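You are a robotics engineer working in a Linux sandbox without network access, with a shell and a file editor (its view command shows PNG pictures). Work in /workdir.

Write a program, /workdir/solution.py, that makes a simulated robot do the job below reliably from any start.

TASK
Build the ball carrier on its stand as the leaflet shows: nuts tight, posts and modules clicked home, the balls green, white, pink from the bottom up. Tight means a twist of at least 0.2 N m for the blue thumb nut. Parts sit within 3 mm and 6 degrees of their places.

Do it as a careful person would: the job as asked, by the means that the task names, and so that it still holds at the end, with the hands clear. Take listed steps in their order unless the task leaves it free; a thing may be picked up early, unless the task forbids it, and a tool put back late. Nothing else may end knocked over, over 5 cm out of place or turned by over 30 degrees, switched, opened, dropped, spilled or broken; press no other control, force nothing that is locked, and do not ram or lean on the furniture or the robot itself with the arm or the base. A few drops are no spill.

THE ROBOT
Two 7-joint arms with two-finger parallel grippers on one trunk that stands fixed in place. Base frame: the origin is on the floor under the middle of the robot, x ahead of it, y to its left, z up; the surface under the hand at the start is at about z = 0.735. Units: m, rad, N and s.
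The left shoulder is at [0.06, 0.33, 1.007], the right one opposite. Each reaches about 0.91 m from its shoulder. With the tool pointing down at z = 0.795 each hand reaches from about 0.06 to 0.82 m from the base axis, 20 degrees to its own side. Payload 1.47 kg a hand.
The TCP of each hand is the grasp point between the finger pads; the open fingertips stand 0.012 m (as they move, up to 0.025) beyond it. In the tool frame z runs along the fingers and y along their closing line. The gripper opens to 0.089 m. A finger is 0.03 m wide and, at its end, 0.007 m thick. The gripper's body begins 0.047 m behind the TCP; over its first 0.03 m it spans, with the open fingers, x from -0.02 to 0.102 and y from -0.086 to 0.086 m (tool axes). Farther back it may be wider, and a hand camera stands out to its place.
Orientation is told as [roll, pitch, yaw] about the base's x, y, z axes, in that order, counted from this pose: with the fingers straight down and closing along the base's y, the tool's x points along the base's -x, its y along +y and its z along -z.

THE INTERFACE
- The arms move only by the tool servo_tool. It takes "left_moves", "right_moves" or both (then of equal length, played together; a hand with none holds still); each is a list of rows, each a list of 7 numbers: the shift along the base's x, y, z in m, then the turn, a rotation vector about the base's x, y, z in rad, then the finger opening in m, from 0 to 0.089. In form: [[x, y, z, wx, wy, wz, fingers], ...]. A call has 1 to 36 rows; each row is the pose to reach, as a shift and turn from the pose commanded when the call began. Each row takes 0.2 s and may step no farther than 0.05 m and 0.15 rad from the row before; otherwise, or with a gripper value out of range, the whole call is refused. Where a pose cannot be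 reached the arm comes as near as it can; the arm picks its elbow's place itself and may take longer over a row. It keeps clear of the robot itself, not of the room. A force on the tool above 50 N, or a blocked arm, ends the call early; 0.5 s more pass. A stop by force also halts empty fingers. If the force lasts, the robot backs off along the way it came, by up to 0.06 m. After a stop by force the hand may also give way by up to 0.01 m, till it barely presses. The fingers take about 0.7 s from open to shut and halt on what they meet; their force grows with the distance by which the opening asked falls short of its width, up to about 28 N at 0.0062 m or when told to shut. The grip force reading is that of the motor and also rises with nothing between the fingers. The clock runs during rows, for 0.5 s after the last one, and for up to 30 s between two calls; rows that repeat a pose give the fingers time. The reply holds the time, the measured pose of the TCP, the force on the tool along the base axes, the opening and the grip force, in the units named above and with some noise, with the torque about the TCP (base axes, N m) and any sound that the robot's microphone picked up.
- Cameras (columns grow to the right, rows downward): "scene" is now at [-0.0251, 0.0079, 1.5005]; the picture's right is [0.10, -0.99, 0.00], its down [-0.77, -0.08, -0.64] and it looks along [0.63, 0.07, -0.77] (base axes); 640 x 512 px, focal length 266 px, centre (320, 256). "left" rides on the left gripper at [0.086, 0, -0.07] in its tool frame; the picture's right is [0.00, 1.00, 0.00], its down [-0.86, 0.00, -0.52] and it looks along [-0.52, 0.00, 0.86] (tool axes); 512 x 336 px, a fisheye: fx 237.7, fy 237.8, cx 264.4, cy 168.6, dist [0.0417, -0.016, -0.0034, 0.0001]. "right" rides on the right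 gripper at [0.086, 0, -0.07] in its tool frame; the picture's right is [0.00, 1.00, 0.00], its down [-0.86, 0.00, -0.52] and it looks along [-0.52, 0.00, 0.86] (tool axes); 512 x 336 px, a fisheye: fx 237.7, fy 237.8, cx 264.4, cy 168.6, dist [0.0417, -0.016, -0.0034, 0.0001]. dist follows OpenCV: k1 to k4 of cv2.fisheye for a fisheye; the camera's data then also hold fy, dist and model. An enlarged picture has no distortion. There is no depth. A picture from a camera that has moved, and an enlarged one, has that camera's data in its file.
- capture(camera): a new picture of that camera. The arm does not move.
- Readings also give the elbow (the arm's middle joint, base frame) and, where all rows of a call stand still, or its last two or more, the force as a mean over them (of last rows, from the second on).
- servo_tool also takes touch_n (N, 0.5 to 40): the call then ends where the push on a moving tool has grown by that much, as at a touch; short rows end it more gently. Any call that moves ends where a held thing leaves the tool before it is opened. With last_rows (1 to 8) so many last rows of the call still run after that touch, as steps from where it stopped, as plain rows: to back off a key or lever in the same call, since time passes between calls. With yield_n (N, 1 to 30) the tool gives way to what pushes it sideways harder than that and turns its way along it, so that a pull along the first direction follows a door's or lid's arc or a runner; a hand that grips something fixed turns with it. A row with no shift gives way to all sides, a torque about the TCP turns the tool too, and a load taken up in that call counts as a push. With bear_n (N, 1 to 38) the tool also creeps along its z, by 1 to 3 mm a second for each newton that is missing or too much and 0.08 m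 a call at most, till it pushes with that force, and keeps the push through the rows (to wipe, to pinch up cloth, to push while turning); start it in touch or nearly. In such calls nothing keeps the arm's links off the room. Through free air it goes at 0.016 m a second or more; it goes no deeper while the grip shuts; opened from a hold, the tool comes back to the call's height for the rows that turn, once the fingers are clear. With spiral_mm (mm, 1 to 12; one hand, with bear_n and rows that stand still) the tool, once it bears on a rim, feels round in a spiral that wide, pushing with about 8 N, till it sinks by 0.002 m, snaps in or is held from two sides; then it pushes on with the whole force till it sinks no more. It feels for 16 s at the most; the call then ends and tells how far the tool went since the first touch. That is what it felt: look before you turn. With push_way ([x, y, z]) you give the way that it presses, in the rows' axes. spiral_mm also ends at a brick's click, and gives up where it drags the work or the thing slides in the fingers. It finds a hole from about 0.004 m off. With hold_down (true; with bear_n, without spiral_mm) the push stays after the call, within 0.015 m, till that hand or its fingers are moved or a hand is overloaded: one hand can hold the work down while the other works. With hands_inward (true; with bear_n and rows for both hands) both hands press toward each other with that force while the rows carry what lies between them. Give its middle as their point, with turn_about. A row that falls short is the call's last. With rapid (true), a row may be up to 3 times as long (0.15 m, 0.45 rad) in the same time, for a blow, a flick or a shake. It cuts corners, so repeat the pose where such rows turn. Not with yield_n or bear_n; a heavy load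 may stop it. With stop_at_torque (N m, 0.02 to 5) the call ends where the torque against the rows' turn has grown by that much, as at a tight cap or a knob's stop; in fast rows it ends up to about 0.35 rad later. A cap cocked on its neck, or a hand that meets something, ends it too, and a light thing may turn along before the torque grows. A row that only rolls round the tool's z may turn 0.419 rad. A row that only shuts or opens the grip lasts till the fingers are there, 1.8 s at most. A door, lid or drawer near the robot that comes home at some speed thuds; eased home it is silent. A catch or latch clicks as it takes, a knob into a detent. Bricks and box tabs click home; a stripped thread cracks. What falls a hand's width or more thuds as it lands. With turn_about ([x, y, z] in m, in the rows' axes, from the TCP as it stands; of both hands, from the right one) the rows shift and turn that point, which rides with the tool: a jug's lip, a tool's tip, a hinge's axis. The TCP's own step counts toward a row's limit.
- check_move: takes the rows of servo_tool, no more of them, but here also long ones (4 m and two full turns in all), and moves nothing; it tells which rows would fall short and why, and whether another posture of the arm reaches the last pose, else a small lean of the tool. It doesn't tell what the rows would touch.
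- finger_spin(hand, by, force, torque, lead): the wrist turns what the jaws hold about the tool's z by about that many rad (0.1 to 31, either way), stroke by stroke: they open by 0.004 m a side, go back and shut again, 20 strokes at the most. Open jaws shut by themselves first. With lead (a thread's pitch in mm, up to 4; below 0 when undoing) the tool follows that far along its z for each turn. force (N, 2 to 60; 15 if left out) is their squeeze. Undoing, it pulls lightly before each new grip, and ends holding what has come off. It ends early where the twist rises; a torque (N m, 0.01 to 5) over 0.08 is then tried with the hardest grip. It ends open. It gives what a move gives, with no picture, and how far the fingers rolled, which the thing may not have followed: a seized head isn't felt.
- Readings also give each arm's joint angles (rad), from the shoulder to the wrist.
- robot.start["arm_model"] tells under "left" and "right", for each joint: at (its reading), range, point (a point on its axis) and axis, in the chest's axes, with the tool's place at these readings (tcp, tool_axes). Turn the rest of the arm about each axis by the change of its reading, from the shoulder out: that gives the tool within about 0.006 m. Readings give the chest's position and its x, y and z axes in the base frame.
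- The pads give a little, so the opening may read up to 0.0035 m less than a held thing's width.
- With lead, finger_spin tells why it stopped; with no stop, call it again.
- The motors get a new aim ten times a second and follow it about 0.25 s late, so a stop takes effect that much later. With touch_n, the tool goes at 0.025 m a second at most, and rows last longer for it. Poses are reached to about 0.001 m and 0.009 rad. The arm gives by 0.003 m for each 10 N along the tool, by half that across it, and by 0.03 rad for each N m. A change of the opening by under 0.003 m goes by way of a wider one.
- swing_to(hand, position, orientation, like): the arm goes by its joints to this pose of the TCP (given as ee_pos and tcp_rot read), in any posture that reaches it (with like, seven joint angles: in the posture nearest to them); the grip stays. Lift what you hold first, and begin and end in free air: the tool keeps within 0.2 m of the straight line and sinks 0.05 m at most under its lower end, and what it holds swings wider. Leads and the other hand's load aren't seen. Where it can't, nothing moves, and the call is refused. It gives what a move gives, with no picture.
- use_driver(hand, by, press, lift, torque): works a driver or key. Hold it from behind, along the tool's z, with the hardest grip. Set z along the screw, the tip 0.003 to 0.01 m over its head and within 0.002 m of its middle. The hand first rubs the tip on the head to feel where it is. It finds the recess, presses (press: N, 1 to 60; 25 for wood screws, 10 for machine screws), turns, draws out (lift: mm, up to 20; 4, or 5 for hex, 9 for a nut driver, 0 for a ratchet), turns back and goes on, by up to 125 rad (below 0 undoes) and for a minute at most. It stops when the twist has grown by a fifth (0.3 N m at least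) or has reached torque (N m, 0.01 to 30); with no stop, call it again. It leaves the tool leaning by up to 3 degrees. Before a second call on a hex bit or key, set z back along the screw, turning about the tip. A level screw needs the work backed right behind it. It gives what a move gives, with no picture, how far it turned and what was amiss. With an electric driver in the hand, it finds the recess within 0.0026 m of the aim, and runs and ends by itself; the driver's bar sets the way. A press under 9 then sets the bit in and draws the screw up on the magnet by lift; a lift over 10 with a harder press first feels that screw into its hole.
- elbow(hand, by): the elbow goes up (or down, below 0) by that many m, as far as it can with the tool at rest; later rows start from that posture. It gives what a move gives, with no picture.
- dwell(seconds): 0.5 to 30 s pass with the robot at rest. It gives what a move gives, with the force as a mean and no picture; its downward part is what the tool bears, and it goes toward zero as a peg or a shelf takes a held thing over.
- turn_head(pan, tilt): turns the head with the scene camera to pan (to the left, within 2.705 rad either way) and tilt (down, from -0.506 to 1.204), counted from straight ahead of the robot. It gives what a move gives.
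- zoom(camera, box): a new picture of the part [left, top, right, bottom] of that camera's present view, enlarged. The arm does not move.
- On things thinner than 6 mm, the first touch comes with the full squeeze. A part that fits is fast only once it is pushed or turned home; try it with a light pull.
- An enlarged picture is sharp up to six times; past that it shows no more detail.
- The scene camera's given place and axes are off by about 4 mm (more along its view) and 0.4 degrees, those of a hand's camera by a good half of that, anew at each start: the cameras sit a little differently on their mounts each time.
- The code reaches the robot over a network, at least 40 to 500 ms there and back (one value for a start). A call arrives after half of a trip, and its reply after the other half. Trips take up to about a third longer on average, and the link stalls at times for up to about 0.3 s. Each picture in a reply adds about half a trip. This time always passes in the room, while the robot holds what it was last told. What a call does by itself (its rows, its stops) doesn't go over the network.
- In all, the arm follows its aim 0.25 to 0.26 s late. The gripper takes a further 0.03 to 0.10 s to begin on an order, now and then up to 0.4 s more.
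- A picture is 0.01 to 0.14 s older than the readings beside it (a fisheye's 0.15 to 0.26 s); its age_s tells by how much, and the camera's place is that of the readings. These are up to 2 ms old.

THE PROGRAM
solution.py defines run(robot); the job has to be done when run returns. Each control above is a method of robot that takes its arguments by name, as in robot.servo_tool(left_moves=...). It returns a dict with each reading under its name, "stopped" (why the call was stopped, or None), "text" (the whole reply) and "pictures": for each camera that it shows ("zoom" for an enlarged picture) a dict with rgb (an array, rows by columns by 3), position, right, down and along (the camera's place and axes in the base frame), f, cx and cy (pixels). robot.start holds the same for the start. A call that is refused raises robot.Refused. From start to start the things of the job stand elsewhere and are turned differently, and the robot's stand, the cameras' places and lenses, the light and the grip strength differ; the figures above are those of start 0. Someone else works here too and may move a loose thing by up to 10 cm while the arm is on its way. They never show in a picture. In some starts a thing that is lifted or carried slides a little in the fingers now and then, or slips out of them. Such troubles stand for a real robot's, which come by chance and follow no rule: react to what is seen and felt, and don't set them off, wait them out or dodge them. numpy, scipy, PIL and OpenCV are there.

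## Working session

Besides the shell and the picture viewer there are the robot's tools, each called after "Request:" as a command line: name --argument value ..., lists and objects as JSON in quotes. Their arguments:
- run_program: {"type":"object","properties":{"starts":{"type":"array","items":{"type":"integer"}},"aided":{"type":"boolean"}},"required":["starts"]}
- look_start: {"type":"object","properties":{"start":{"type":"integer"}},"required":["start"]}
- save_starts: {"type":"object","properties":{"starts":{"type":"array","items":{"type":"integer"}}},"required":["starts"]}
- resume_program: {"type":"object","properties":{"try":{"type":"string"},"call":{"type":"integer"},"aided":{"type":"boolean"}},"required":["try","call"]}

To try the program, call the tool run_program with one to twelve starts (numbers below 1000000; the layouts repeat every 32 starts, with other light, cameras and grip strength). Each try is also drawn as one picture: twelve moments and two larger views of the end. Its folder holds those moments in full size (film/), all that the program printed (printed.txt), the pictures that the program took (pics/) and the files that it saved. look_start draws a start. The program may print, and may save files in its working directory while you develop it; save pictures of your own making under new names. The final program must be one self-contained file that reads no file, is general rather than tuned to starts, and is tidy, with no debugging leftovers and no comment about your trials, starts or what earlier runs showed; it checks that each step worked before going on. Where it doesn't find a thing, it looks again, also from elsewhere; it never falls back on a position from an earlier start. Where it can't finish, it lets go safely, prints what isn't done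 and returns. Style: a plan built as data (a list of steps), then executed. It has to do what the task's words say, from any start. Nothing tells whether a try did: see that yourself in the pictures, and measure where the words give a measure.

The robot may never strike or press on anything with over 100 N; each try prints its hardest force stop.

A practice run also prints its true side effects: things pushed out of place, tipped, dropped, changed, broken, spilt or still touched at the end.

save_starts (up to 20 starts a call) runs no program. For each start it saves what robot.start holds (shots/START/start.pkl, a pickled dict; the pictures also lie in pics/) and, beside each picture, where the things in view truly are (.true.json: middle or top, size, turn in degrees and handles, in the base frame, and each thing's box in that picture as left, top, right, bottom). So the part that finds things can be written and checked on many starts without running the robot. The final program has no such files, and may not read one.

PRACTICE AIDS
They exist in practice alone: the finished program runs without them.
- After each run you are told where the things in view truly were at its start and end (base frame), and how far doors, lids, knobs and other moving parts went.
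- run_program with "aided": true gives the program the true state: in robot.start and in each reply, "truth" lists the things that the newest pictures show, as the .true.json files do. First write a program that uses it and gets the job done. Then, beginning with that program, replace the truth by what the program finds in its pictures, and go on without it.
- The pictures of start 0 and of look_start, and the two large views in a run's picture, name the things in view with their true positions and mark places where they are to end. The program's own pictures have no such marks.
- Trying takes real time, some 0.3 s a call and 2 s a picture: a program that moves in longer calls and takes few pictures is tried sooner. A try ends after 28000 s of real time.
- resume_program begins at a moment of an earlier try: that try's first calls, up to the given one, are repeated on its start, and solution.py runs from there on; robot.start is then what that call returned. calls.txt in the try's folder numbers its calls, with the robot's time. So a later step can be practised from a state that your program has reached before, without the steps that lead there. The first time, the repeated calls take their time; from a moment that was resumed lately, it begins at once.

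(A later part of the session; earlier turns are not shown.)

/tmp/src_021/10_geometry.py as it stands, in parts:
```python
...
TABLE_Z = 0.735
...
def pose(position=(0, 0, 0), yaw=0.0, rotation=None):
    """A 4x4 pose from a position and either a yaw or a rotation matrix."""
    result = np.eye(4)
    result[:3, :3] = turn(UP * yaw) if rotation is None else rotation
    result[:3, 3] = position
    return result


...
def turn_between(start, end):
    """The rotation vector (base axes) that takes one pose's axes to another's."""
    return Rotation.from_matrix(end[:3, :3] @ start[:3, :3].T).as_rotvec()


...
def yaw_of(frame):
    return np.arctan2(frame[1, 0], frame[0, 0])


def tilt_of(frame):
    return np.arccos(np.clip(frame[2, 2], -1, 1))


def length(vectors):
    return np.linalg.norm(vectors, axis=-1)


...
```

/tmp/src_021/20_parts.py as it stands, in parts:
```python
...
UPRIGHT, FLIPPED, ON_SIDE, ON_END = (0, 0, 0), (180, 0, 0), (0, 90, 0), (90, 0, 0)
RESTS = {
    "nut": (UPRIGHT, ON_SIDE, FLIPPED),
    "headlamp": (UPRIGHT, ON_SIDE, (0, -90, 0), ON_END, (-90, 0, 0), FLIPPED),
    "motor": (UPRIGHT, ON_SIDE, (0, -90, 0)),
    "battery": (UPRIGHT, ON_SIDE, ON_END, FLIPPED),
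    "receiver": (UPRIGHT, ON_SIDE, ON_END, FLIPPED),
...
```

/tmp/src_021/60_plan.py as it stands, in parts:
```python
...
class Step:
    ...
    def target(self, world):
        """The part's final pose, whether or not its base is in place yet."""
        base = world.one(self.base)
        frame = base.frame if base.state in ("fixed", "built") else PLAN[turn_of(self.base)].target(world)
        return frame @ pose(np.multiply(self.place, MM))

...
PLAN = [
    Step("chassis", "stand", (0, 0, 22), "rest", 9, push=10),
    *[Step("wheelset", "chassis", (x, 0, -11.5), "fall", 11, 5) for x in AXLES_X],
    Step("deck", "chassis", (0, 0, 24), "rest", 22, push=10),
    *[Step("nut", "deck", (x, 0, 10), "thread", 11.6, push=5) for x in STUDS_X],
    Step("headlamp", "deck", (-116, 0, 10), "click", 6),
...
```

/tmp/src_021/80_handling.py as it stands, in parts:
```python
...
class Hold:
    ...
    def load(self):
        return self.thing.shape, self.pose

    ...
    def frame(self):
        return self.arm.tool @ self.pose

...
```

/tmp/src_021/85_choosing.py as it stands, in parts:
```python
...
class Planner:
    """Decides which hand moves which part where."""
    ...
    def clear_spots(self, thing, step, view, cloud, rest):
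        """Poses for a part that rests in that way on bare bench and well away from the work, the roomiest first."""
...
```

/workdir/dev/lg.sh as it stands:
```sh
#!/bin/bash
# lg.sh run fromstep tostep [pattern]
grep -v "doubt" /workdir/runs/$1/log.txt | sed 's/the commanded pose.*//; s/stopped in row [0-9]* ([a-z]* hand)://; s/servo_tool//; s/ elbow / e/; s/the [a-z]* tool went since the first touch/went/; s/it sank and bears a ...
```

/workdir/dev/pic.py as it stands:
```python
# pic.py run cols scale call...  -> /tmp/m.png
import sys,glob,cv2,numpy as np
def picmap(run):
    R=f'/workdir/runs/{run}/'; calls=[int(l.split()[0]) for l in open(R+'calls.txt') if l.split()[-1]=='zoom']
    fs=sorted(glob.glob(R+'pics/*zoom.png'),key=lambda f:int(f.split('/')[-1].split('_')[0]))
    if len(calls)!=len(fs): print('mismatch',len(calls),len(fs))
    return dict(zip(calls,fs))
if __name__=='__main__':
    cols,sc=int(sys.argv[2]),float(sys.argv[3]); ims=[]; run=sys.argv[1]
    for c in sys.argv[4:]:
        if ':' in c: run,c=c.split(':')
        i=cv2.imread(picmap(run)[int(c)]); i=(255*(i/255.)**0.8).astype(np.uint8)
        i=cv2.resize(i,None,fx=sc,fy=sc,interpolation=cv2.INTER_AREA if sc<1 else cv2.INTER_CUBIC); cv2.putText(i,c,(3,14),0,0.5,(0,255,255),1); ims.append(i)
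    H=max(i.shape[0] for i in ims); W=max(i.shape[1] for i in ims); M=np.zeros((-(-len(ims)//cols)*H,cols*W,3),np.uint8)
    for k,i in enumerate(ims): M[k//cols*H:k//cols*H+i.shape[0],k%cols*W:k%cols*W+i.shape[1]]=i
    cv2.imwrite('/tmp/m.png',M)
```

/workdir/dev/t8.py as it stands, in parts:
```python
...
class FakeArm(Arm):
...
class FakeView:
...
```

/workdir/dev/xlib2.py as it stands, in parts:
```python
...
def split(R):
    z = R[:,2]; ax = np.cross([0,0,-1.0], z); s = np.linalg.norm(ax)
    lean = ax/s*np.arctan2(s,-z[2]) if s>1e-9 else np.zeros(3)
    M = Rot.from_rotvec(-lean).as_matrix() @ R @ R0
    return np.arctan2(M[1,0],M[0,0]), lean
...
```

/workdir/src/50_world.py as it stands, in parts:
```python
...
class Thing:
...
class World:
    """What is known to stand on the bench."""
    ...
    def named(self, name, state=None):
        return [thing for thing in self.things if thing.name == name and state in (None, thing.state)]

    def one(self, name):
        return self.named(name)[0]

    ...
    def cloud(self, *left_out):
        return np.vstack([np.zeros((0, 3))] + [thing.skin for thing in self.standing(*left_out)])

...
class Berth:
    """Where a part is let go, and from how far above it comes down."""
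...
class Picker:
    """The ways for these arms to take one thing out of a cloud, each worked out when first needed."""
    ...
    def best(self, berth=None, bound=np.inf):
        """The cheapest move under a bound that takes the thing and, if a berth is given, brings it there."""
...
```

View /tmp/m.png

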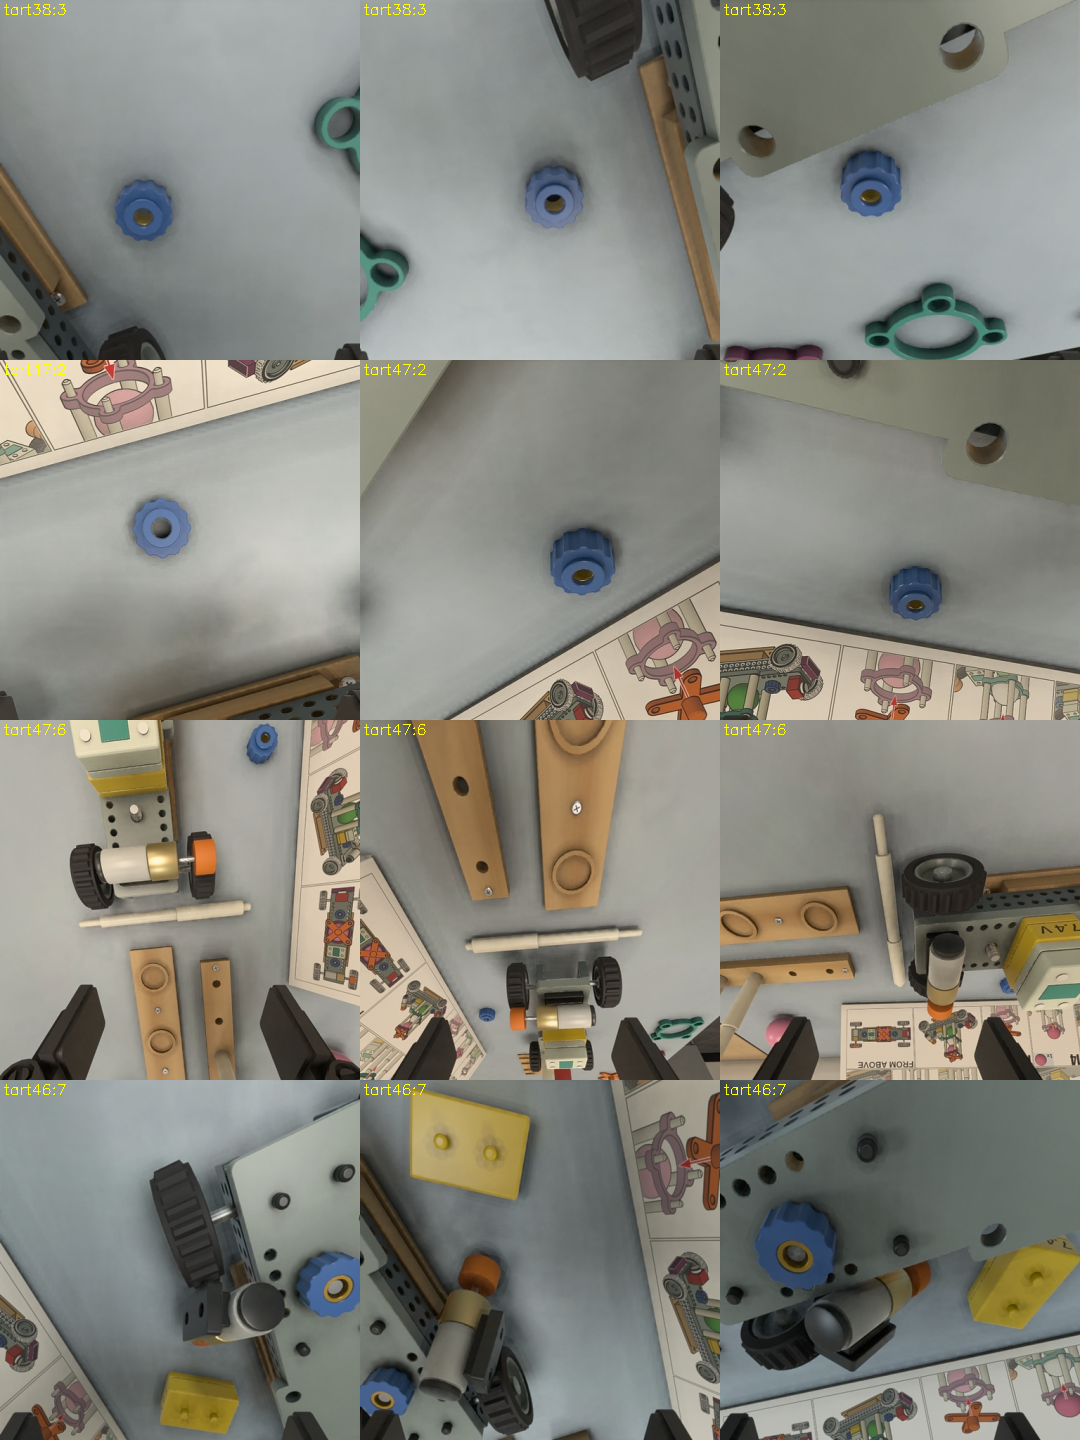

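```bash
cd /workdir && cat > dev/t20.py <<'E'
# rescue planning on a saved failure: t20.py run step name
exec(open('/workdir/dev/t8.py').read().split("if __name__")[0])
def failed(run,k):
    w=World(); w.things+=[Thing(*t) for t in pickle.load(open('/workdir/runs/%s/fail%02d.pkl'%(run,k),'rb'))]
    for st in PLAN:
        for t in w.named(st.part,'built'):
            if t.step is None and length(t.frame[:3,3]-st.target(w)[:3,3])<0.01: t.step=st
    return w,FakeView(w.one('stand').frame[:3,3])
def F(v):
    rv=np.degrees(turn_between(pose(yaw=yaw_of(v)),v)); return '[%.0f %.0f %.0f y%.0f tilt%.0f]'%(*(v[:3,3]-[0,0,TABLE_Z])*1e3,np.degrees(yaw_of(v)),np.degrees(tilt_of(v)))
def M(m): return None if not m else '%s lean %.0f cost %.1f %s'%(m.arm.side,np.degrees(np.arcsin((m.thing.frame@m.pick.tool)[2,0])),m.cost,m.pick.kind)
arms=[FakeArm('left'),FakeArm('right')]
if __name__=='__main__':
  for a in sys.argv[1:]:
    run,k=a.split(':'); k=int(k); w,view=failed(run,k); P=Planner(w,arms); st=PLAN[k]
    for th in w.things:
        if th.state=='loose' and th.examined and th.name==st.part:
            t0=time.time(); pk=Picker(arms,th,w.cloud(th)); print(a,th.name,F(th.frame),'easiest',M(pk.best()),'shift',pk.shift,'%.1fs'%(time.time()-t0))
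            for rest in RESTS.get(th.name,[UPRIGHT]):
                t0=time.time(); sp=list(islice(P.clear_spots(th,st,view,pk.cloud,rest),12)); print(' ',rest,len(sp),[(F(s),M(pk.best(Berth(s),60))) for s in sp[:3]],'%.1fs'%(time.time()-t0))
E
python dev/t20.py 023_start38:5 023_start47:5 023_start47:13 023_start46:13 023_start51:3 | sed 's/np.float64//g' | cut -c1-330
```

```text
Traceback (most recent call last):
  File "/workdir/dev/t20.py", line 2, in <module>
    exec(open('/workdir/dev/t8.py').read().split("if __name__")[0])
    ~~~~^^^^^^^^^^^^^^^^^^^^^^^^^^^^^^^^^^^^^^^^^^^^^^^^^^^^^^^^^^^
  File "<string>", line 2
    exec(open('/workdir/dev/t6.py').read().split("
                                                 ^
SyntaxError: unterminated string literal (detected at line 2)
```

```bash
cd /workdir && sed -i "s|exec(open('/workdir/dev/t8.py').read().split(\"if __name__\")\[0\])|exec(open('/workdir/dev/t8.py').read().split('\\\\nif __name__')[0])|" dev/t20.py && head -2 dev/t20.py && python dev/t20.py 023_start38:5 023_start47:5 023_start47:13 023_start46:13 023_start51:3 | sed 's/np.float64//g' | cut -c1-330
```

```text
# rescue planning on a saved failure: t20.py run step name
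exec(open('/workdir/dev/t8.py').read().split('\nif __name__')[0])
023_start38:5 nut [591 100 13 y96 tilt180] easiest left lean 0 cost 7.0 (0, 0, 0, 180, 0, 3) shift [0. 0. 0.] 0.2s
  (0, 0, 0) 12 [('[552 28 0 y0 tilt0]', None), ('[532 188 0 y0 tilt0]', None), ('[552 108 0 y0 tilt0]', None)] 0.1s
  (0, 90, 0) 12 [('[546 48 13 y0 tilt90]', None), ('[559 48 13 y180 tilt90]', None), ('[552 21 13 y90 tilt90]', None)] 0.6s
  (180, 0, 0) 12 [('[552 28 13 y0 tilt180]', 'left lean 0 cost 7.0 (0, 0, 0, 180, 0, 3)'), ('[532 188 13 y0 tilt180]', 'left lean 0 cost 7.0 (0, 0, 0, 180, 0, 3)'), ('[552 108 13 y0 tilt180]', 'left lean 0 cost 7.0 (0, 0, 0, 180, 0, 3)')] 0.1s
023_start47:5 nut [791 108 13 y-43 tilt180] easiest left lean 20 cost 9.1 (0, 0, 0, -160, 12, 3) shift [0. 0. 0.] 0.4s
  (0, 0, 0) 12 [('[513 18 -0 y0 tilt0]', None), ('[473 78 -0 y0 tilt0]', None), ('[493 -42 -0 y0 tilt0]', None)] 0.1s
  (0, 90, 0) 12 [('[526 -2 13 y0 tilt90]', None), ('[539 -2 13 y180 tilt90]', None), ('[513 11 13 y90 tilt90]', None)] 0.6s
  (180, 0, 0) 12 [('[513 18 13 y0 tilt180]', 'left lean 20 cost 10.7 (0, 0, 0, -160, 12, 3)'), ('[473 78 13 y0 tilt180]', 'left lean 20 cost 10.7 (0, 0, 0, -160, 12, 3)'), ('[493 -42 13 y0 tilt180]', 'left lean 20 cost 10.7 (0, 0, 0, -160, 12, 3)')] 0.2s
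023_start47:13 post [767 -40 11 y0 tilt90] easiest None shift [0. 0. 0.] 1.7s
  (0, 90, 0) 12 [('[513 -105 8 y90 tilt90]', None), ('[513 61 8 y-90 tilt90]', None), ('[473 -145 8 y90 tilt90]', None)] 0.9s
  (0, 70, 0) 12 [('[513 -100 7 y90 tilt70]', None), ('[513 56 7 y-90 tilt70]', None), ('[473 -140 7 y90 tilt70]', None)] 0.8s
  (0, 110, 0) 12 [('[513 -100 63 y-90 tilt110]', None), ('[513 56 63 y90 tilt110]', None), ('[473 -140 63 y-90 tilt110]', None)] 0.8s
  (0, 40, 0) 12 [('[513 -75 10 y90 tilt40]', None), ('[513 31 10 y-90 tilt40]', None), ('[513 -15 10 y90 tilt40]', None)] 0.7s
023_start46:13 post [696 302 6 y86 tilt89] easiest None shift [0.03 0.   0.  ] 0.7s
  (0, 90, 0) 12 [('[363 -15 8 y90 tilt90]', None), ('[363 151 8 y-90 tilt90]', None), ('[363 -75 8 y90 tilt90]', None)] 1.0s
  (0, 70, 0) 12 [('[363 -10 7 y90 tilt70]', None), ('[363 146 7 y-90 tilt70]', None), ('[363 -70 7 y90 tilt70]', None)] 0.9s
  (0, 110, 0) 12 [('[363 -10 63 y-90 tilt110]', None), ('[363 146 63 y90 tilt110]', None), ('[363 -70 63 y-90 tilt110]', None)] 0.9s
  (0, 40, 0) 12 [('[363 55 10 y90 tilt40]', None), ('[363 161 10 y-90 tilt40]', None), ('[363 -5 10 y90 tilt40]', None)] 0.7s
023_start51:3 deck [661 22 0 y-92 tilt0] easiest None shift [0. 0. 0.] 0.1s
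  (0, 0, 0) 10 [('[433 268 -0 y90 tilt0]', None), ('[433 268 -0 y-90 tilt0]', None), ('[353 288 -0 y90 tilt0]', None)] 2.1s
```

```bash
cd /workdir && cat src/35_search.py
```

```text
def stitched(left, right):
    """One picture from two overlapping enlargements of the same view."""
    offset = left["cx"] - right["cx"]
    height, width = left["rgb"].shape[:2]
    rgb = cv2.warpAffine(right["rgb"].astype(np.float32), np.float32([[1, 0, offset], [0, 1, 0]]),
                         (int(width + offset), height), flags=cv2.INTER_CUBIC)
    overlap = slice(int(offset) + 2, width)
    rgb *= left["rgb"][:, overlap].mean() / rgb[:, overlap].mean()
    seam = int(width + offset) // 2
    rgb[:, :seam] = left["rgb"][:, :seam]
    return dict(left, rgb=np.clip(rgb, 0, 255))


def level_grid(centre, half_spans, grain):
    xs, ys = (np.arange(-int(half / grain), int(half / grain) + 1) * grain for half in half_spans)
    return centre + np.stack(np.meshgrid(xs, ys, [0.0], indexing="ij"), -1)[:, :, 0]


def stencils(view, shape, frame, grain):
    """For each colour, where a shape shows it and where it should end, on the level of its middle."""
    patch = level_grid(apply(frame, shape.middle), [1.3 * shape.radius + 4 * grain] * 2, grain)
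    rays = unit(patch - view.eye).reshape(-1, 3)
    struck = shape.struck(frame, np.broadcast_to(view.eye, rays.shape), rays).reshape(patch.shape[:2])
    insides = {colour: (struck >= 0) & (shape.solid_colours[struck] == colour)
               for colour in set(shape.solid_colours) if colour and not colour.startswith("not ")}
    rims = {colour: (cv2.dilate(inside.astype(np.uint8), np.ones((7, 7))) > 0) & (struck < 0)
            for colour, inside in insides.items()}
    inner, outer = (max(1, sum(mask.sum() for mask in masks.values())) for masks in (insides, rims))
    return {colour: (insides[colour] / inner - 0.8 * rims[colour] / outer).astype(np.float32)
            for colour in insides}


def grain_of(shape):
    return float(np.clip(shape.radius / 14, 2 * MM, 8 * MM))


def yaw_pitch(shape):
    return np.pi / (8 if shape.radius < 0.06 else 20)


def peaks(view, name, centre, half_spans, count, rest=UPRIGHT, heeded=None):
    """Rough poses, best first and with scores, of a thing that rests on the centre's level.

    heeded tells of points which of them are to be looked at.
    """
    shape, lying = SHAPES[name], resting(name, rest)
    grain, folds = grain_of(shape), folds_of(name, lying)
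    middle = apply(lying, shape.middle)
    grid = level_grid(centre + middle, half_spans, grain)
    open_to_view = view.shows(grid) & (heeded(grid) if heeded else True)
    yaws = np.arange(0, 2 * np.pi / folds, yaw_pitch(shape)) if folds else [0.0]
    fields, scores = {}, []
    for yaw in yaws:
        total = np.zeros(grid.shape[:2], np.float32)
        for colour, stencil in stencils(view, shape, pose(centre, yaw) @ lying, grain).items():
            if colour not in fields:
                fields[colour] = view.sample(np.full(len(grid), colour), grid, 1) * open_to_view
            total += cv2.filter2D(fields[colour], -1, stencil, borderType=cv2.BORDER_CONSTANT)
        scores.append(total)
    best_yaw, scores = np.argmax(scores, 0), np.max(scores, 0)
    cells = np.argwhere((scores >= cv2.dilate(scores, np.ones((11, 11)))) & (scores > 0.12))
    return [(pose(grid[cell] - middle, yaws[best_yaw[cell]]) @ lying, float(scores[cell]))
            for cell in sorted(map(tuple, cells), key=lambda cell: -scores[cell])[:count]]


def both_ways(name, frame):
    """A pose, and the same turned end for end where that looks different."""
    ways = (0, np.pi) if folds_of(name, frame) == 1 else (0,)
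    return [turned(frame, SHAPES[name].middle, UP * yaw) for yaw in ways]


def search(view, name, centre, half_spans, others=(), count=5, bounded=True, rests=(UPRIGHT,)):
    """The likeliest poses of a thing on an area of the bench, best first, with scores from 0 to 1.

    A bounded search leaves out what lies beyond the bench top's edges.
    """
    def heeded(grid):
        return ~view.covered(grid, others) & (view.over_bench(grid - UP * shape.middle[2]) if bounded else True)

    shape, found = SHAPES[name], []
    for rest in rests:
        for peak, score in peaks(view, name, np.array([*centre[:2], TABLE_Z]), half_spans, count, rest, heeded):
            frame, share = max((locate(view, LOOKS.get(name, name), guess, 4 * grain_of(shape), yaw_pitch(shape), others)
                                for guess in both_ways(name, peak)), key=lambda tried: tried[1])
            found.append((frame, float(np.sqrt(share * score))))
    return sorted(found, key=lambda one: -one[1])


def locate(view, name, guess, shift, angle, others=(), freedom=LYING):
    """The pose of a thing that lies within that shift and angle of a guess, and how well it fits."""
    shape = SHAPES[name]
    guess = match(view, shape, guess, shift, angle * spread(1, 1, 5) if folds_of(name, guess) else [0], others)
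    reach = max(view.pixel_size(guess[:3, 3]) / MM, 0.8)
    return fit([view], shape, guess, freedom, others, np.array([3.5, 2.2, 1.5, 1.5]) * reach)


def facing(views, name, frame):
    """A part's pose; a headlamp's is turned round if its glittering lens shows on the other side."""
    def glitter(view, frame):
        lens = apply(frame, LENS)
        rays = unit(view.eye - lens)
        seen = (SHAPES[name].struck(frame, lens + 3 * MM * rays, rays) < 0) & view.shows(lens)
        return (view.sample(np.full(len(lens), "chrome"), lens) - 0.25) @ seen

    ways = [frame, frame @ pose(yaw=np.pi)]
    return max(ways, key=lambda way: sum(glitter(view, way) for view in views)) if name == "headlamp" else frame


FREE = (0.02, 0.02, 0.02, 0.5, 0.5, 0.5)        # the freedom of a thing that may lie in any way


def sketches(views, name, point, span):
    """Rough poses, best first, of a thing that lies near a point in any way."""
    shape, found = SHAPES[name], []
    grain, floor = grain_of(shape), max(point[2] - 0.04, TABLE_Z)
    for view, rest, level in product(views, RESTS.get(name, [UPRIGHT]), (floor, floor + 0.04)):
        for peak, _ in peaks(view, name, np.array([*point[:2], level]), (span, span), 2, rest):
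            ray = view.eye - apply(peak, shape.middle)
            shifts = np.arange(max(-0.03, TABLE_Z - level), 0.03, 0.7 * grain)[:, None] * ray / ray[2]
            for frame in both_ways(name, peak):
                scores = sum(contrast(each, shape, frame, shifts, (), 1.2 * grain) for each in views)
                found.append((scores.max(), rest, moved(frame, shifts[scores.argmax()])))
    kept = []
    for _, rest, frame in sorted(found, key=lambda one: -one[0]):
        alike = [other for other_rest, other in kept if other_rest == rest]
        if len(alike) < 5 and all(length(apply(frame, shape.hull) - apply(other, shape.hull)).max() > 2 * grain
                                  for other in alike):
            kept.append((rest, frame))
    return [frame for _, frame in kept]


def reconstruct(views, name, guesses, others, possible):
    """The pose, in all six degrees, that best explains several views; with its share of agreeing edges."""
    shape = SHAPES[name]
    reaches = [*np.array([2.5, 1.8, 1.2]) * grain_of(shape) / MM, 2, 1.2, 1.2]

    def refined(guess):
        frame = fit(views, shape, guess, FREE, (), reaches[:3])[0]
        frame, share = fit(views, shape, frame, FREE, others, reaches[2:])
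        edges = sum(len(outline(view, shape, frame, others)[0]) for view in views)
        return edges * (share - 0.4) if possible(frame) else -np.inf, frame, share

    tried = sorted(map(refined, guesses), key=lambda one: -one[0])
    for angle in (0.4, 0.2) if name not in BALLS else ():
        tried += [refined(turned(frame, shape.middle, turn(UP * yaw) @ [angle, 0, 0]))
                  for _, frame, _ in tried[:2] for yaw in np.arange(4) * np.pi / 2 + yaw_of(frame)]
        tried.sort(key=lambda one: -one[0])
    return tried[0][1:] if tried and tried[0][0] > 0 else (None, 0.0)


def changes(view, before, shape, area):
    """Rays from the eye to where a view shows a shape's colours and an earlier one did not."""
    grid = level_grid(np.array([*area.mean(0), TABLE_Z]), np.ptp(area, axis=0) / 2 + 0.05, 3 * MM)
    change = np.log(view.rgb / before.rgb)
    view.fields["new", 0] = np.clip((np.abs(change - np.median(change, (0, 1))).max(-1) - 0.07) / 0.1, 0, 1)
    colours = {str(colour) for colour in shape.solid_colours if colour and not colour.startswith("not ")}
    sampled = {colour: view.sample(np.full(len(grid), colour), grid) for colour in [*colours, "new"]}
    fresh = sampled.pop("new") * np.max([*sampled.values()], 0) * view.shows(grid)
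    fresh = cv2.GaussianBlur(fresh, (0, 0), shape.radius / (8 * MM))
    cells = np.argwhere((fresh >= cv2.dilate(fresh, np.ones((21, 21)))) & (fresh > max(0.02, 0.3 * fresh.max())))
    return [grid[cell] - view.eye for cell in sorted(map(tuple, cells), key=lambda cell: -fresh[cell])[:2]]
```

```bash
cd /workdir && dev/lg.sh 023_start42 1 2 | sed 's/np.float64//g' | grep -v "stops so far: 1, the hardest at 60 N$" | sed 's/stops so far: 1, the hardest at 60 N//' | sed -n 24,62p; awk '$1>=246 && $1<=252' runs/023_start42/arms.txt | cut -c1-100; grep -n "heard" runs/023_start42/log.txt | cut -c1-200 | head; python dev/pic.py 023_start42 2 0.9 116 137 160 253 2>&1 | tail -1; grep zoom runs/023_start42/calls.txt | awk '$1>110 && $1<262 {printf "%s ",$1}'
```

```text
170 t372 review [622.4 269.4 34.5 y-90.5 t0.1,0.0] kept 0.74 [622.7 268.9 34.7 y-90.4 t0.1,-0.6] slid 0.70 [622.9 269.1 34.9 y-90.4 t0.8,-0.8] 14.00
171 t372 sight chassis 0.29 [635.3 141.1 22.0 y-89.7] [621.9 159.5 22.0 y-90.6]
173 t375 review [584.6 270.1 66.7 y-90.4 t0.1,-0.6] kept 0.65 [585.0 270.2 66.7 y-90.6 t0.1,-0.8] slid 0.66 [585.1 270.2 66.6 y-90.6 t-0.0,-1.0] 14.00
174 t375 sight chassis 0.14 [622.8 157.7 22.0 y-89.0] [621.9 159.5 22.0 y-90.6]
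176 t377 review [604.6 314.1 67.1 y-90.6 t0.1,-0.8] kept 0.61 [604.6 313.7 67.1 y-90.5 t0.2,-0.9] slid 0.61 [604.6 313.9 67.2 y-90.4 t0.6,-1.0] 14.00
177 t377 sight chassis 0.19 [625.7 158.8 22.0 y-88.7] [621.9 159.5 22.0 y-90.6]
179 t380 review [602.6 223.4 65.3 y-90.5 t0.2,-0.9] kept 0.59 [602.6 223.8 65.3 y-90.7 t0.1,-0.9] slid 0.61 [602.6 223.7 65.7 y-90.8 t-0.4,-0.7] 14.00
180 t380 sight chassis 0.16 [625.7 158.8 22.0 y-88.7] [621.9 159.5 22.0 y-90.6]
180 t380 TROUBLE the chassis could not be measured
183 t388 review [656.8 391.1 35.5 y-89.8 t0.0,0.5] kept 0.79 [656.3 390.9 35.5 y-89.8 t0.0,0.6] slid 0.70 [656.2 391.0 35.5 y-89.7 t0.3,0.7] 14.00
185 t391 above [655.7 389.9 17.8 y-89.8 t0.0,0.6] [656.4 390.7 4.1 y-90.0 t0.0,0.6]
186 t394    >   /  TOUCH
186 t394 lowered 0.61 [656.6 389.9 4.7 y-89.8 t0.0,0.5] (-0.50 -0.50 0.70) (0.02 -0.02 -0.01)
194 t404 MOVE wheelset left -1 3.34 [656.4 390.7 4.1 y-90.0 t0.0,0.6] to None (0, 90, 0, 0, (0.0), (5.5))
197 t412 inspect wheelset 0.83 [656.6 390.3 4.2 y90.5 t0.0,0.6] [656.4 390.7 4.1 y-90.0 t0.0,0.6]
200 t417 closed 14.40 14.00 (28.30) (-0.15 0.60 0.61) e(1.21 -0.11 0.49)
202 t422 review [622.5 270.7 34.6 y-90.3 t0.1,-0.2] kept 0.69 [622.5 269.8 34.7 y-90.4 t0.2,-0.6] slid 0.72 [622.6 270.3 34.5 y-90.3 t1.2,-0.8] 14.40
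203 t422 sight chassis 0.34 [635.3 141.4 22.0 y-89.8] [621.9 159.5 22.0 y-90.6]
205 t424 review [583.4 269.8 65.7 y-90.4 t0.2,-0.5] kept 0.58 [583.3 269.9 65.7 y-90.5 t0.2,-0.8] slid 0.62 [583.5 269.9 65.8 y-90.5 t0.1,-1.1] 14.40
206 t424 sight chassis 0.12 [622.0 158.0 22.0 y-91.3] [621.9 159.5 22.0 y-90.6]
208 t427 review [603.1 314.0 66.0 y-90.6 t0.2,-0.8] kept 0.58 [603.6 314.0 66.0 y-90.4 t0.2,-0.8] slid 0.60 [603.6 314.0 65.6 y-90.3 t0.3,-1.1] 14.40
209 t427 sight chassis 0.18 [625.5 157.9 22.0 y-88.8] [621.9 159.5 22.0 y-90.6]
211 t430 review [603.7 223.0 65.9 y-90.2 t0.1,-0.8] kept 0.61 [603.5 223.4 65.9 y-90.5 t0.1,-0.9] slid 0.60 [603.5 223.2 66.2 y-90.7 t-0.5,-0.8] 14.40
212 t430 sight chassis 0.17 [625.5 157.6 22.0 y-88.7] [621.9 159.5 22.0 y-90.6]
212 t430 TROUBLE the chassis could not be measured
215 t437 review [655.8 390.8 35.5 y-89.6 t0.0,0.6] kept 0.76 [655.6 390.4 35.5 y-89.7 t0.0,1.0] slid 0.72 [655.5 390.6 34.8 y-89.6 t0.5,0.8] 14.40
217 t440 above [656.5 390.4 17.5 y-89.7 t0.0,0.4] [656.6 390.3 4.2 y-89.5 t0.0,0.6]
218 t443    >   /  TOUCH
218 t443 lowered 0.45 [657.0 389.9 4.6 y-89.7 t0.0,0.3] (-0.60 -1.80 0.70) (-0.01 -0.05 0.00)
226 t453 MOVE wheelset left -1 0.00 [656.6 390.3 4.2 y-89.5 t0.0,0.6] to [521.9 409.5 0.3 y0.0] (0, 90, 0, 0, (0.0), (5.5))
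229 t461 inspect wheelset 0.84 [657.4 390.1 4.7 y90.6 t-0.0,0.5] [656.6 390.3 4.2 y-89.5 t0.0,0.6]
232 t467 closed 14.10 14.00 (27.40) (-0.12 -0.07 0.05) e(-1.53 4.61 0.53)
234 t471 review [521.0 409.4 31.4 y-0.0 t0.0,-0.1] kept 0.63 [519.8 408.1 31.5 y-0.3 t-0.3,-0.2] slid 0.66 [520.4 407.9 30.6 y-0.1 t-1.0,-1.7] 14.10
236 t474 above [521.0 410.2 14.1 y-0.2 t-0.3,-0.2] [521.9 409.5 0.3 y0.0]
237 t477    >   /  TOUCH
237 t477 lowered 0.99 [521.6 410.1 1.3 y-0.3 t-0.1,-0.2] (0.00 0.00 0.30) (0.08 -0.02 -0.01)
243 t485 MOVE wheelset left 0 0.00 [654.9 531.0 0.3 y24.5] to [381.9 69.5 0.3 y0.0] (0, 90, 0, 0, (0.0), (5.5))
246 t496 inspect wheelset 0.79 [653.4 527.9 2.5 y22.0 t-1.7,-0.7] [654.9 531.0 0.3 y24.5]
249 t502 closed 14.20 14.00 (27.70) (-0.44 -0.13 0.19) e(-1.31 6.26 -4.18)
247 servo_tool l [0.6515, 0.5305, 0.8048] [0.002, 0.033, 1.958] q [-0.372, 0.702, 0.045, 1.52, 0.005
248 servo_tool l [0.6535, 0.5293, 0.7848] [0.002, 0.033, 1.958] q [-0.37, 0.738, 0.045, 1.518, 0.003
249 servo_tool l [0.6524, 0.5292, 0.7849] [0.002, 0.033, 1.958] q [-0.37, 0.735, 0.045, 1.525, 0.003
250 servo_tool l [0.6103, 0.4169, 0.8149] [-0.002, 0.028, 1.869] q [-0.257, 0.475, 0.101, 1.869, -0.
251 servo_tool l [0.6103, 0.417, 0.8149] [-0.002, 0.028, 1.869] q [-0.257, 0.475, 0.101, 1.869, -0.0
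252 servo_tool l [0.6113, 0.419, 0.8561] [-0.002, 0.028, 1.869] q [-0.264, 0.41, 0.106, 1.834, -0.01
225:294 t607    > servo_tool heard: thud / stops so far: 1, the hardest at 60 N heard: thud
233:300 t614    > servo_tool heard: thud, thud / stops so far: 1, the hardest at 60 N heard: thud, thud
KeyError: 253
113 116 117 120 127 137 138 141 146 154 155 158 160 163 165 170 171 173 174 176 177 179 180 183 193 194 197 202 203 205 206 208 209 211 212 215 225 226 229 234 242 243 246 255 256 259 261 
```

```bash
cd /workdir && dev/lg.sh 023_start42 1 2 | sed 's/np.float64//g' | grep -v "stops so far: 1, the hardest at 60 N$" | sed 's/stops so far: 1, the hardest at 60 N//' | sed -n 63,75p; grep zoom runs/023_start42/calls.txt | awk '$1>250 && $1<310 {printf "%s(%s) ",$1,$2}'; python dev/pic.py 023_start42 3 0.7 242 255 259 261 263 266 2>&1 | tail -1
```

```text
249 t502 DROP wheelset 10 [607.6 431.6 32.0 y17.4 t-1.3,-0.6]
250 t505 TROUBLE test drop
263 t527 examine wheelset (520.97 452.07 750.00) 3 0.77 [596.4 435.1 3.4 y27.8 t3.7,-12.4] exam004
270 t547 examine wheelset (590.67 434.08 762.80) 3 0.67 [584.3 428.8 3.9 y26.5 t-9.9,13.5] exam005
270 t547 found wheelset [590.3 433.9 0.3 y27.5] False
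270 t547 MOVE wheelset left 0 1.24 [521.9 409.5 0.3 y0.0] to [441.9 429.5 0.3 y90.0] (0, 90, 0, 0, (0.0), (5.5))
273 t564 inspect wheelset 0.76 [511.8 409.9 0.3 y0.3] [521.9 409.5 0.3 y0.0]
276 t569 closed 13.70 14.00 (27.00) (0.58 -0.59 1.00) e(3.72 -2.67 -2.75)
278 t574 review [442.7 429.3 29.9 y89.8 t0.0,0.1] kept 0.73 [441.5 428.7 29.9 y89.6] slid 0.66 [441.5 429.0 29.7 y89.8 t0.8,-0.2] 13.70
280 t576 above [442.3 430.0 14.7 y90.1] [441.9 429.5 0.3 y90.0]
281 t580    >   /  TOUCH
281 t580 lowered 0.02 [442.0 430.2 0.3 y90.0 t-0.1,-0.1] (-0.60 -0.20 -0.90) (-0.02 -0.03 -0.02)
287 t587 MOVE wheelset left 0 0.00 [590.3 433.9 0.3 y27.5] to [381.9 69.5 0.3 y0.0] (0, 90, 0, 0, (0.0), (5.5))
255(511.9) 256(512.1) 259(519.5) 261(523.1) 263(526.9) 265(536.9) 268(543.6) 270(547.3) 273(563.7) 278(573.5) 286(587.0) 287(587.1) 290(594.8) 295(607.5) 303(619.1) 304(619.2) 307(629.3) KeyError: 266
```

```bash
cd /workdir && awk '$1>=287 && $1<=312' runs/023_start42/log.txt | sed 's/np.float64//g' | grep -v "stops so far: 1, the hardest at 60 N$" | sed 's/stops so far: 1, the hardest at 60 N//' | cut -c1-200; awk '$1>=288 && $1<=301' runs/023_start42/arms.txt | cut -c1-70;  awk '$1>=288 && $1<=301' runs/023_start42/arms.txt | sed 's/.* w //' | tr '\n' ' '; python dev/pic.py 023_start42 2 0.9 286 290 295 303
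```

```text
287 t587 MOVE wheelset left 0 0.00 [590.3 433.9 0.3 y27.5] to [381.9 69.5 0.3 y0.0] (0, 90, 0, 0, (0.0), (5.5))
290 t595 inspect wheelset 0.77 [590.7 432.8 2.1 y27.1 t-1.7,-0.9] [590.3 433.9 0.3 y27.5]
293 t600 closed 13.70 14.00 (27.80) (-1.02 1.21 0.37) elbow (-0.69 4.15 2.30)
294 t607    > servo_tool heard: thud /  heard: thud
295 t607 review [388.4 66.9 34.7 y0.1 t-1.1,-0.5] kept 0.13 [388.5 66.3 34.8 y-0.1 t-1.1,-0.5] slid 0.39 [388.2 62.4 37.7 y-0.2 t-9.1,-1.4] 13.70
297 t610    > servo_tool  / stopped in row 2 (left hand): TOUCH
297 t610 above [386.6 64.0 41.4 y0.1 t-1.6,-0.8] [381.9 69.5 0.3 y0.0]
298 t611    > servo_tool  / stopped in row 4 (left hand): TOUCH
298 t611 lowered 38.66 [387.1 63.6 39.0 y0.2 t-1.7,-0.8] (0.50 -0.30 0.20) (0.01 0.01 -0.01)
300 t614    > servo_tool heard: thud, thud /  heard: thud, thud
304 t619 moved deck [477.2 -16.9 -0.0 y-80.6] [485.1 -130.3 -0.0 y-49.5]
304 t619 moved nut [384.2 -55.4 -0.0 y0.0] [386.9 -75.3 -0.0 y0.0]
312 t640 examine wheelset (400.39 -3.80 750.00) 3 0.00 None exam006
288 swing_to l [0.5917, 0.4328, 1.1003] [0.003, -0.005, 2.049] q [-0.2
289 servo_tool l [0.5887, 0.4341, 0.8539] [0.0, -0.004, 2.051] q [-0.2
291 servo_tool l [0.5886, 0.4348, 0.8063] [0.0, 0.035, 2.046] q [-0.23
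292 servo_tool l [0.5891, 0.4354, 0.7845] [0.0, 0.035, 2.046] q [-0.23
293 servo_tool l [0.589, 0.4354, 0.7846] [0.0, 0.035, 2.046] q [-0.241
294 servo_tool l [0.388, 0.0693, 0.8173] [-0.009, 0.021, 1.574] q [0.2
296 servo_tool l [0.3875, 0.0647, 0.8225] [-0.002, -0.11, 1.583] q [0.
297 servo_tool l [0.387, 0.065, 0.8215] [0.002, -0.109, 1.581] q [0.27
298 servo_tool l [0.3874, 0.0647, 0.8191] [0.002, -0.108, 1.583] q [0.
299 servo_tool l [0.3875, 0.0647, 0.8192] [0.002, -0.107, 1.583] q [0.
300 servo_tool l [0.388, 0.055, 0.8891] [0.0, -0.107, 1.583] q [0.278,
301 servo_tool l [0.3911, 0.0554, 1.0997] [0.002, -0.107, 1.583] q [0.
0.0324 0.0277 0.0277 0.0277 0.0137 0.0137 0.0137 0.0137 0.0137 0.0326 0.0326 0.0326 
```

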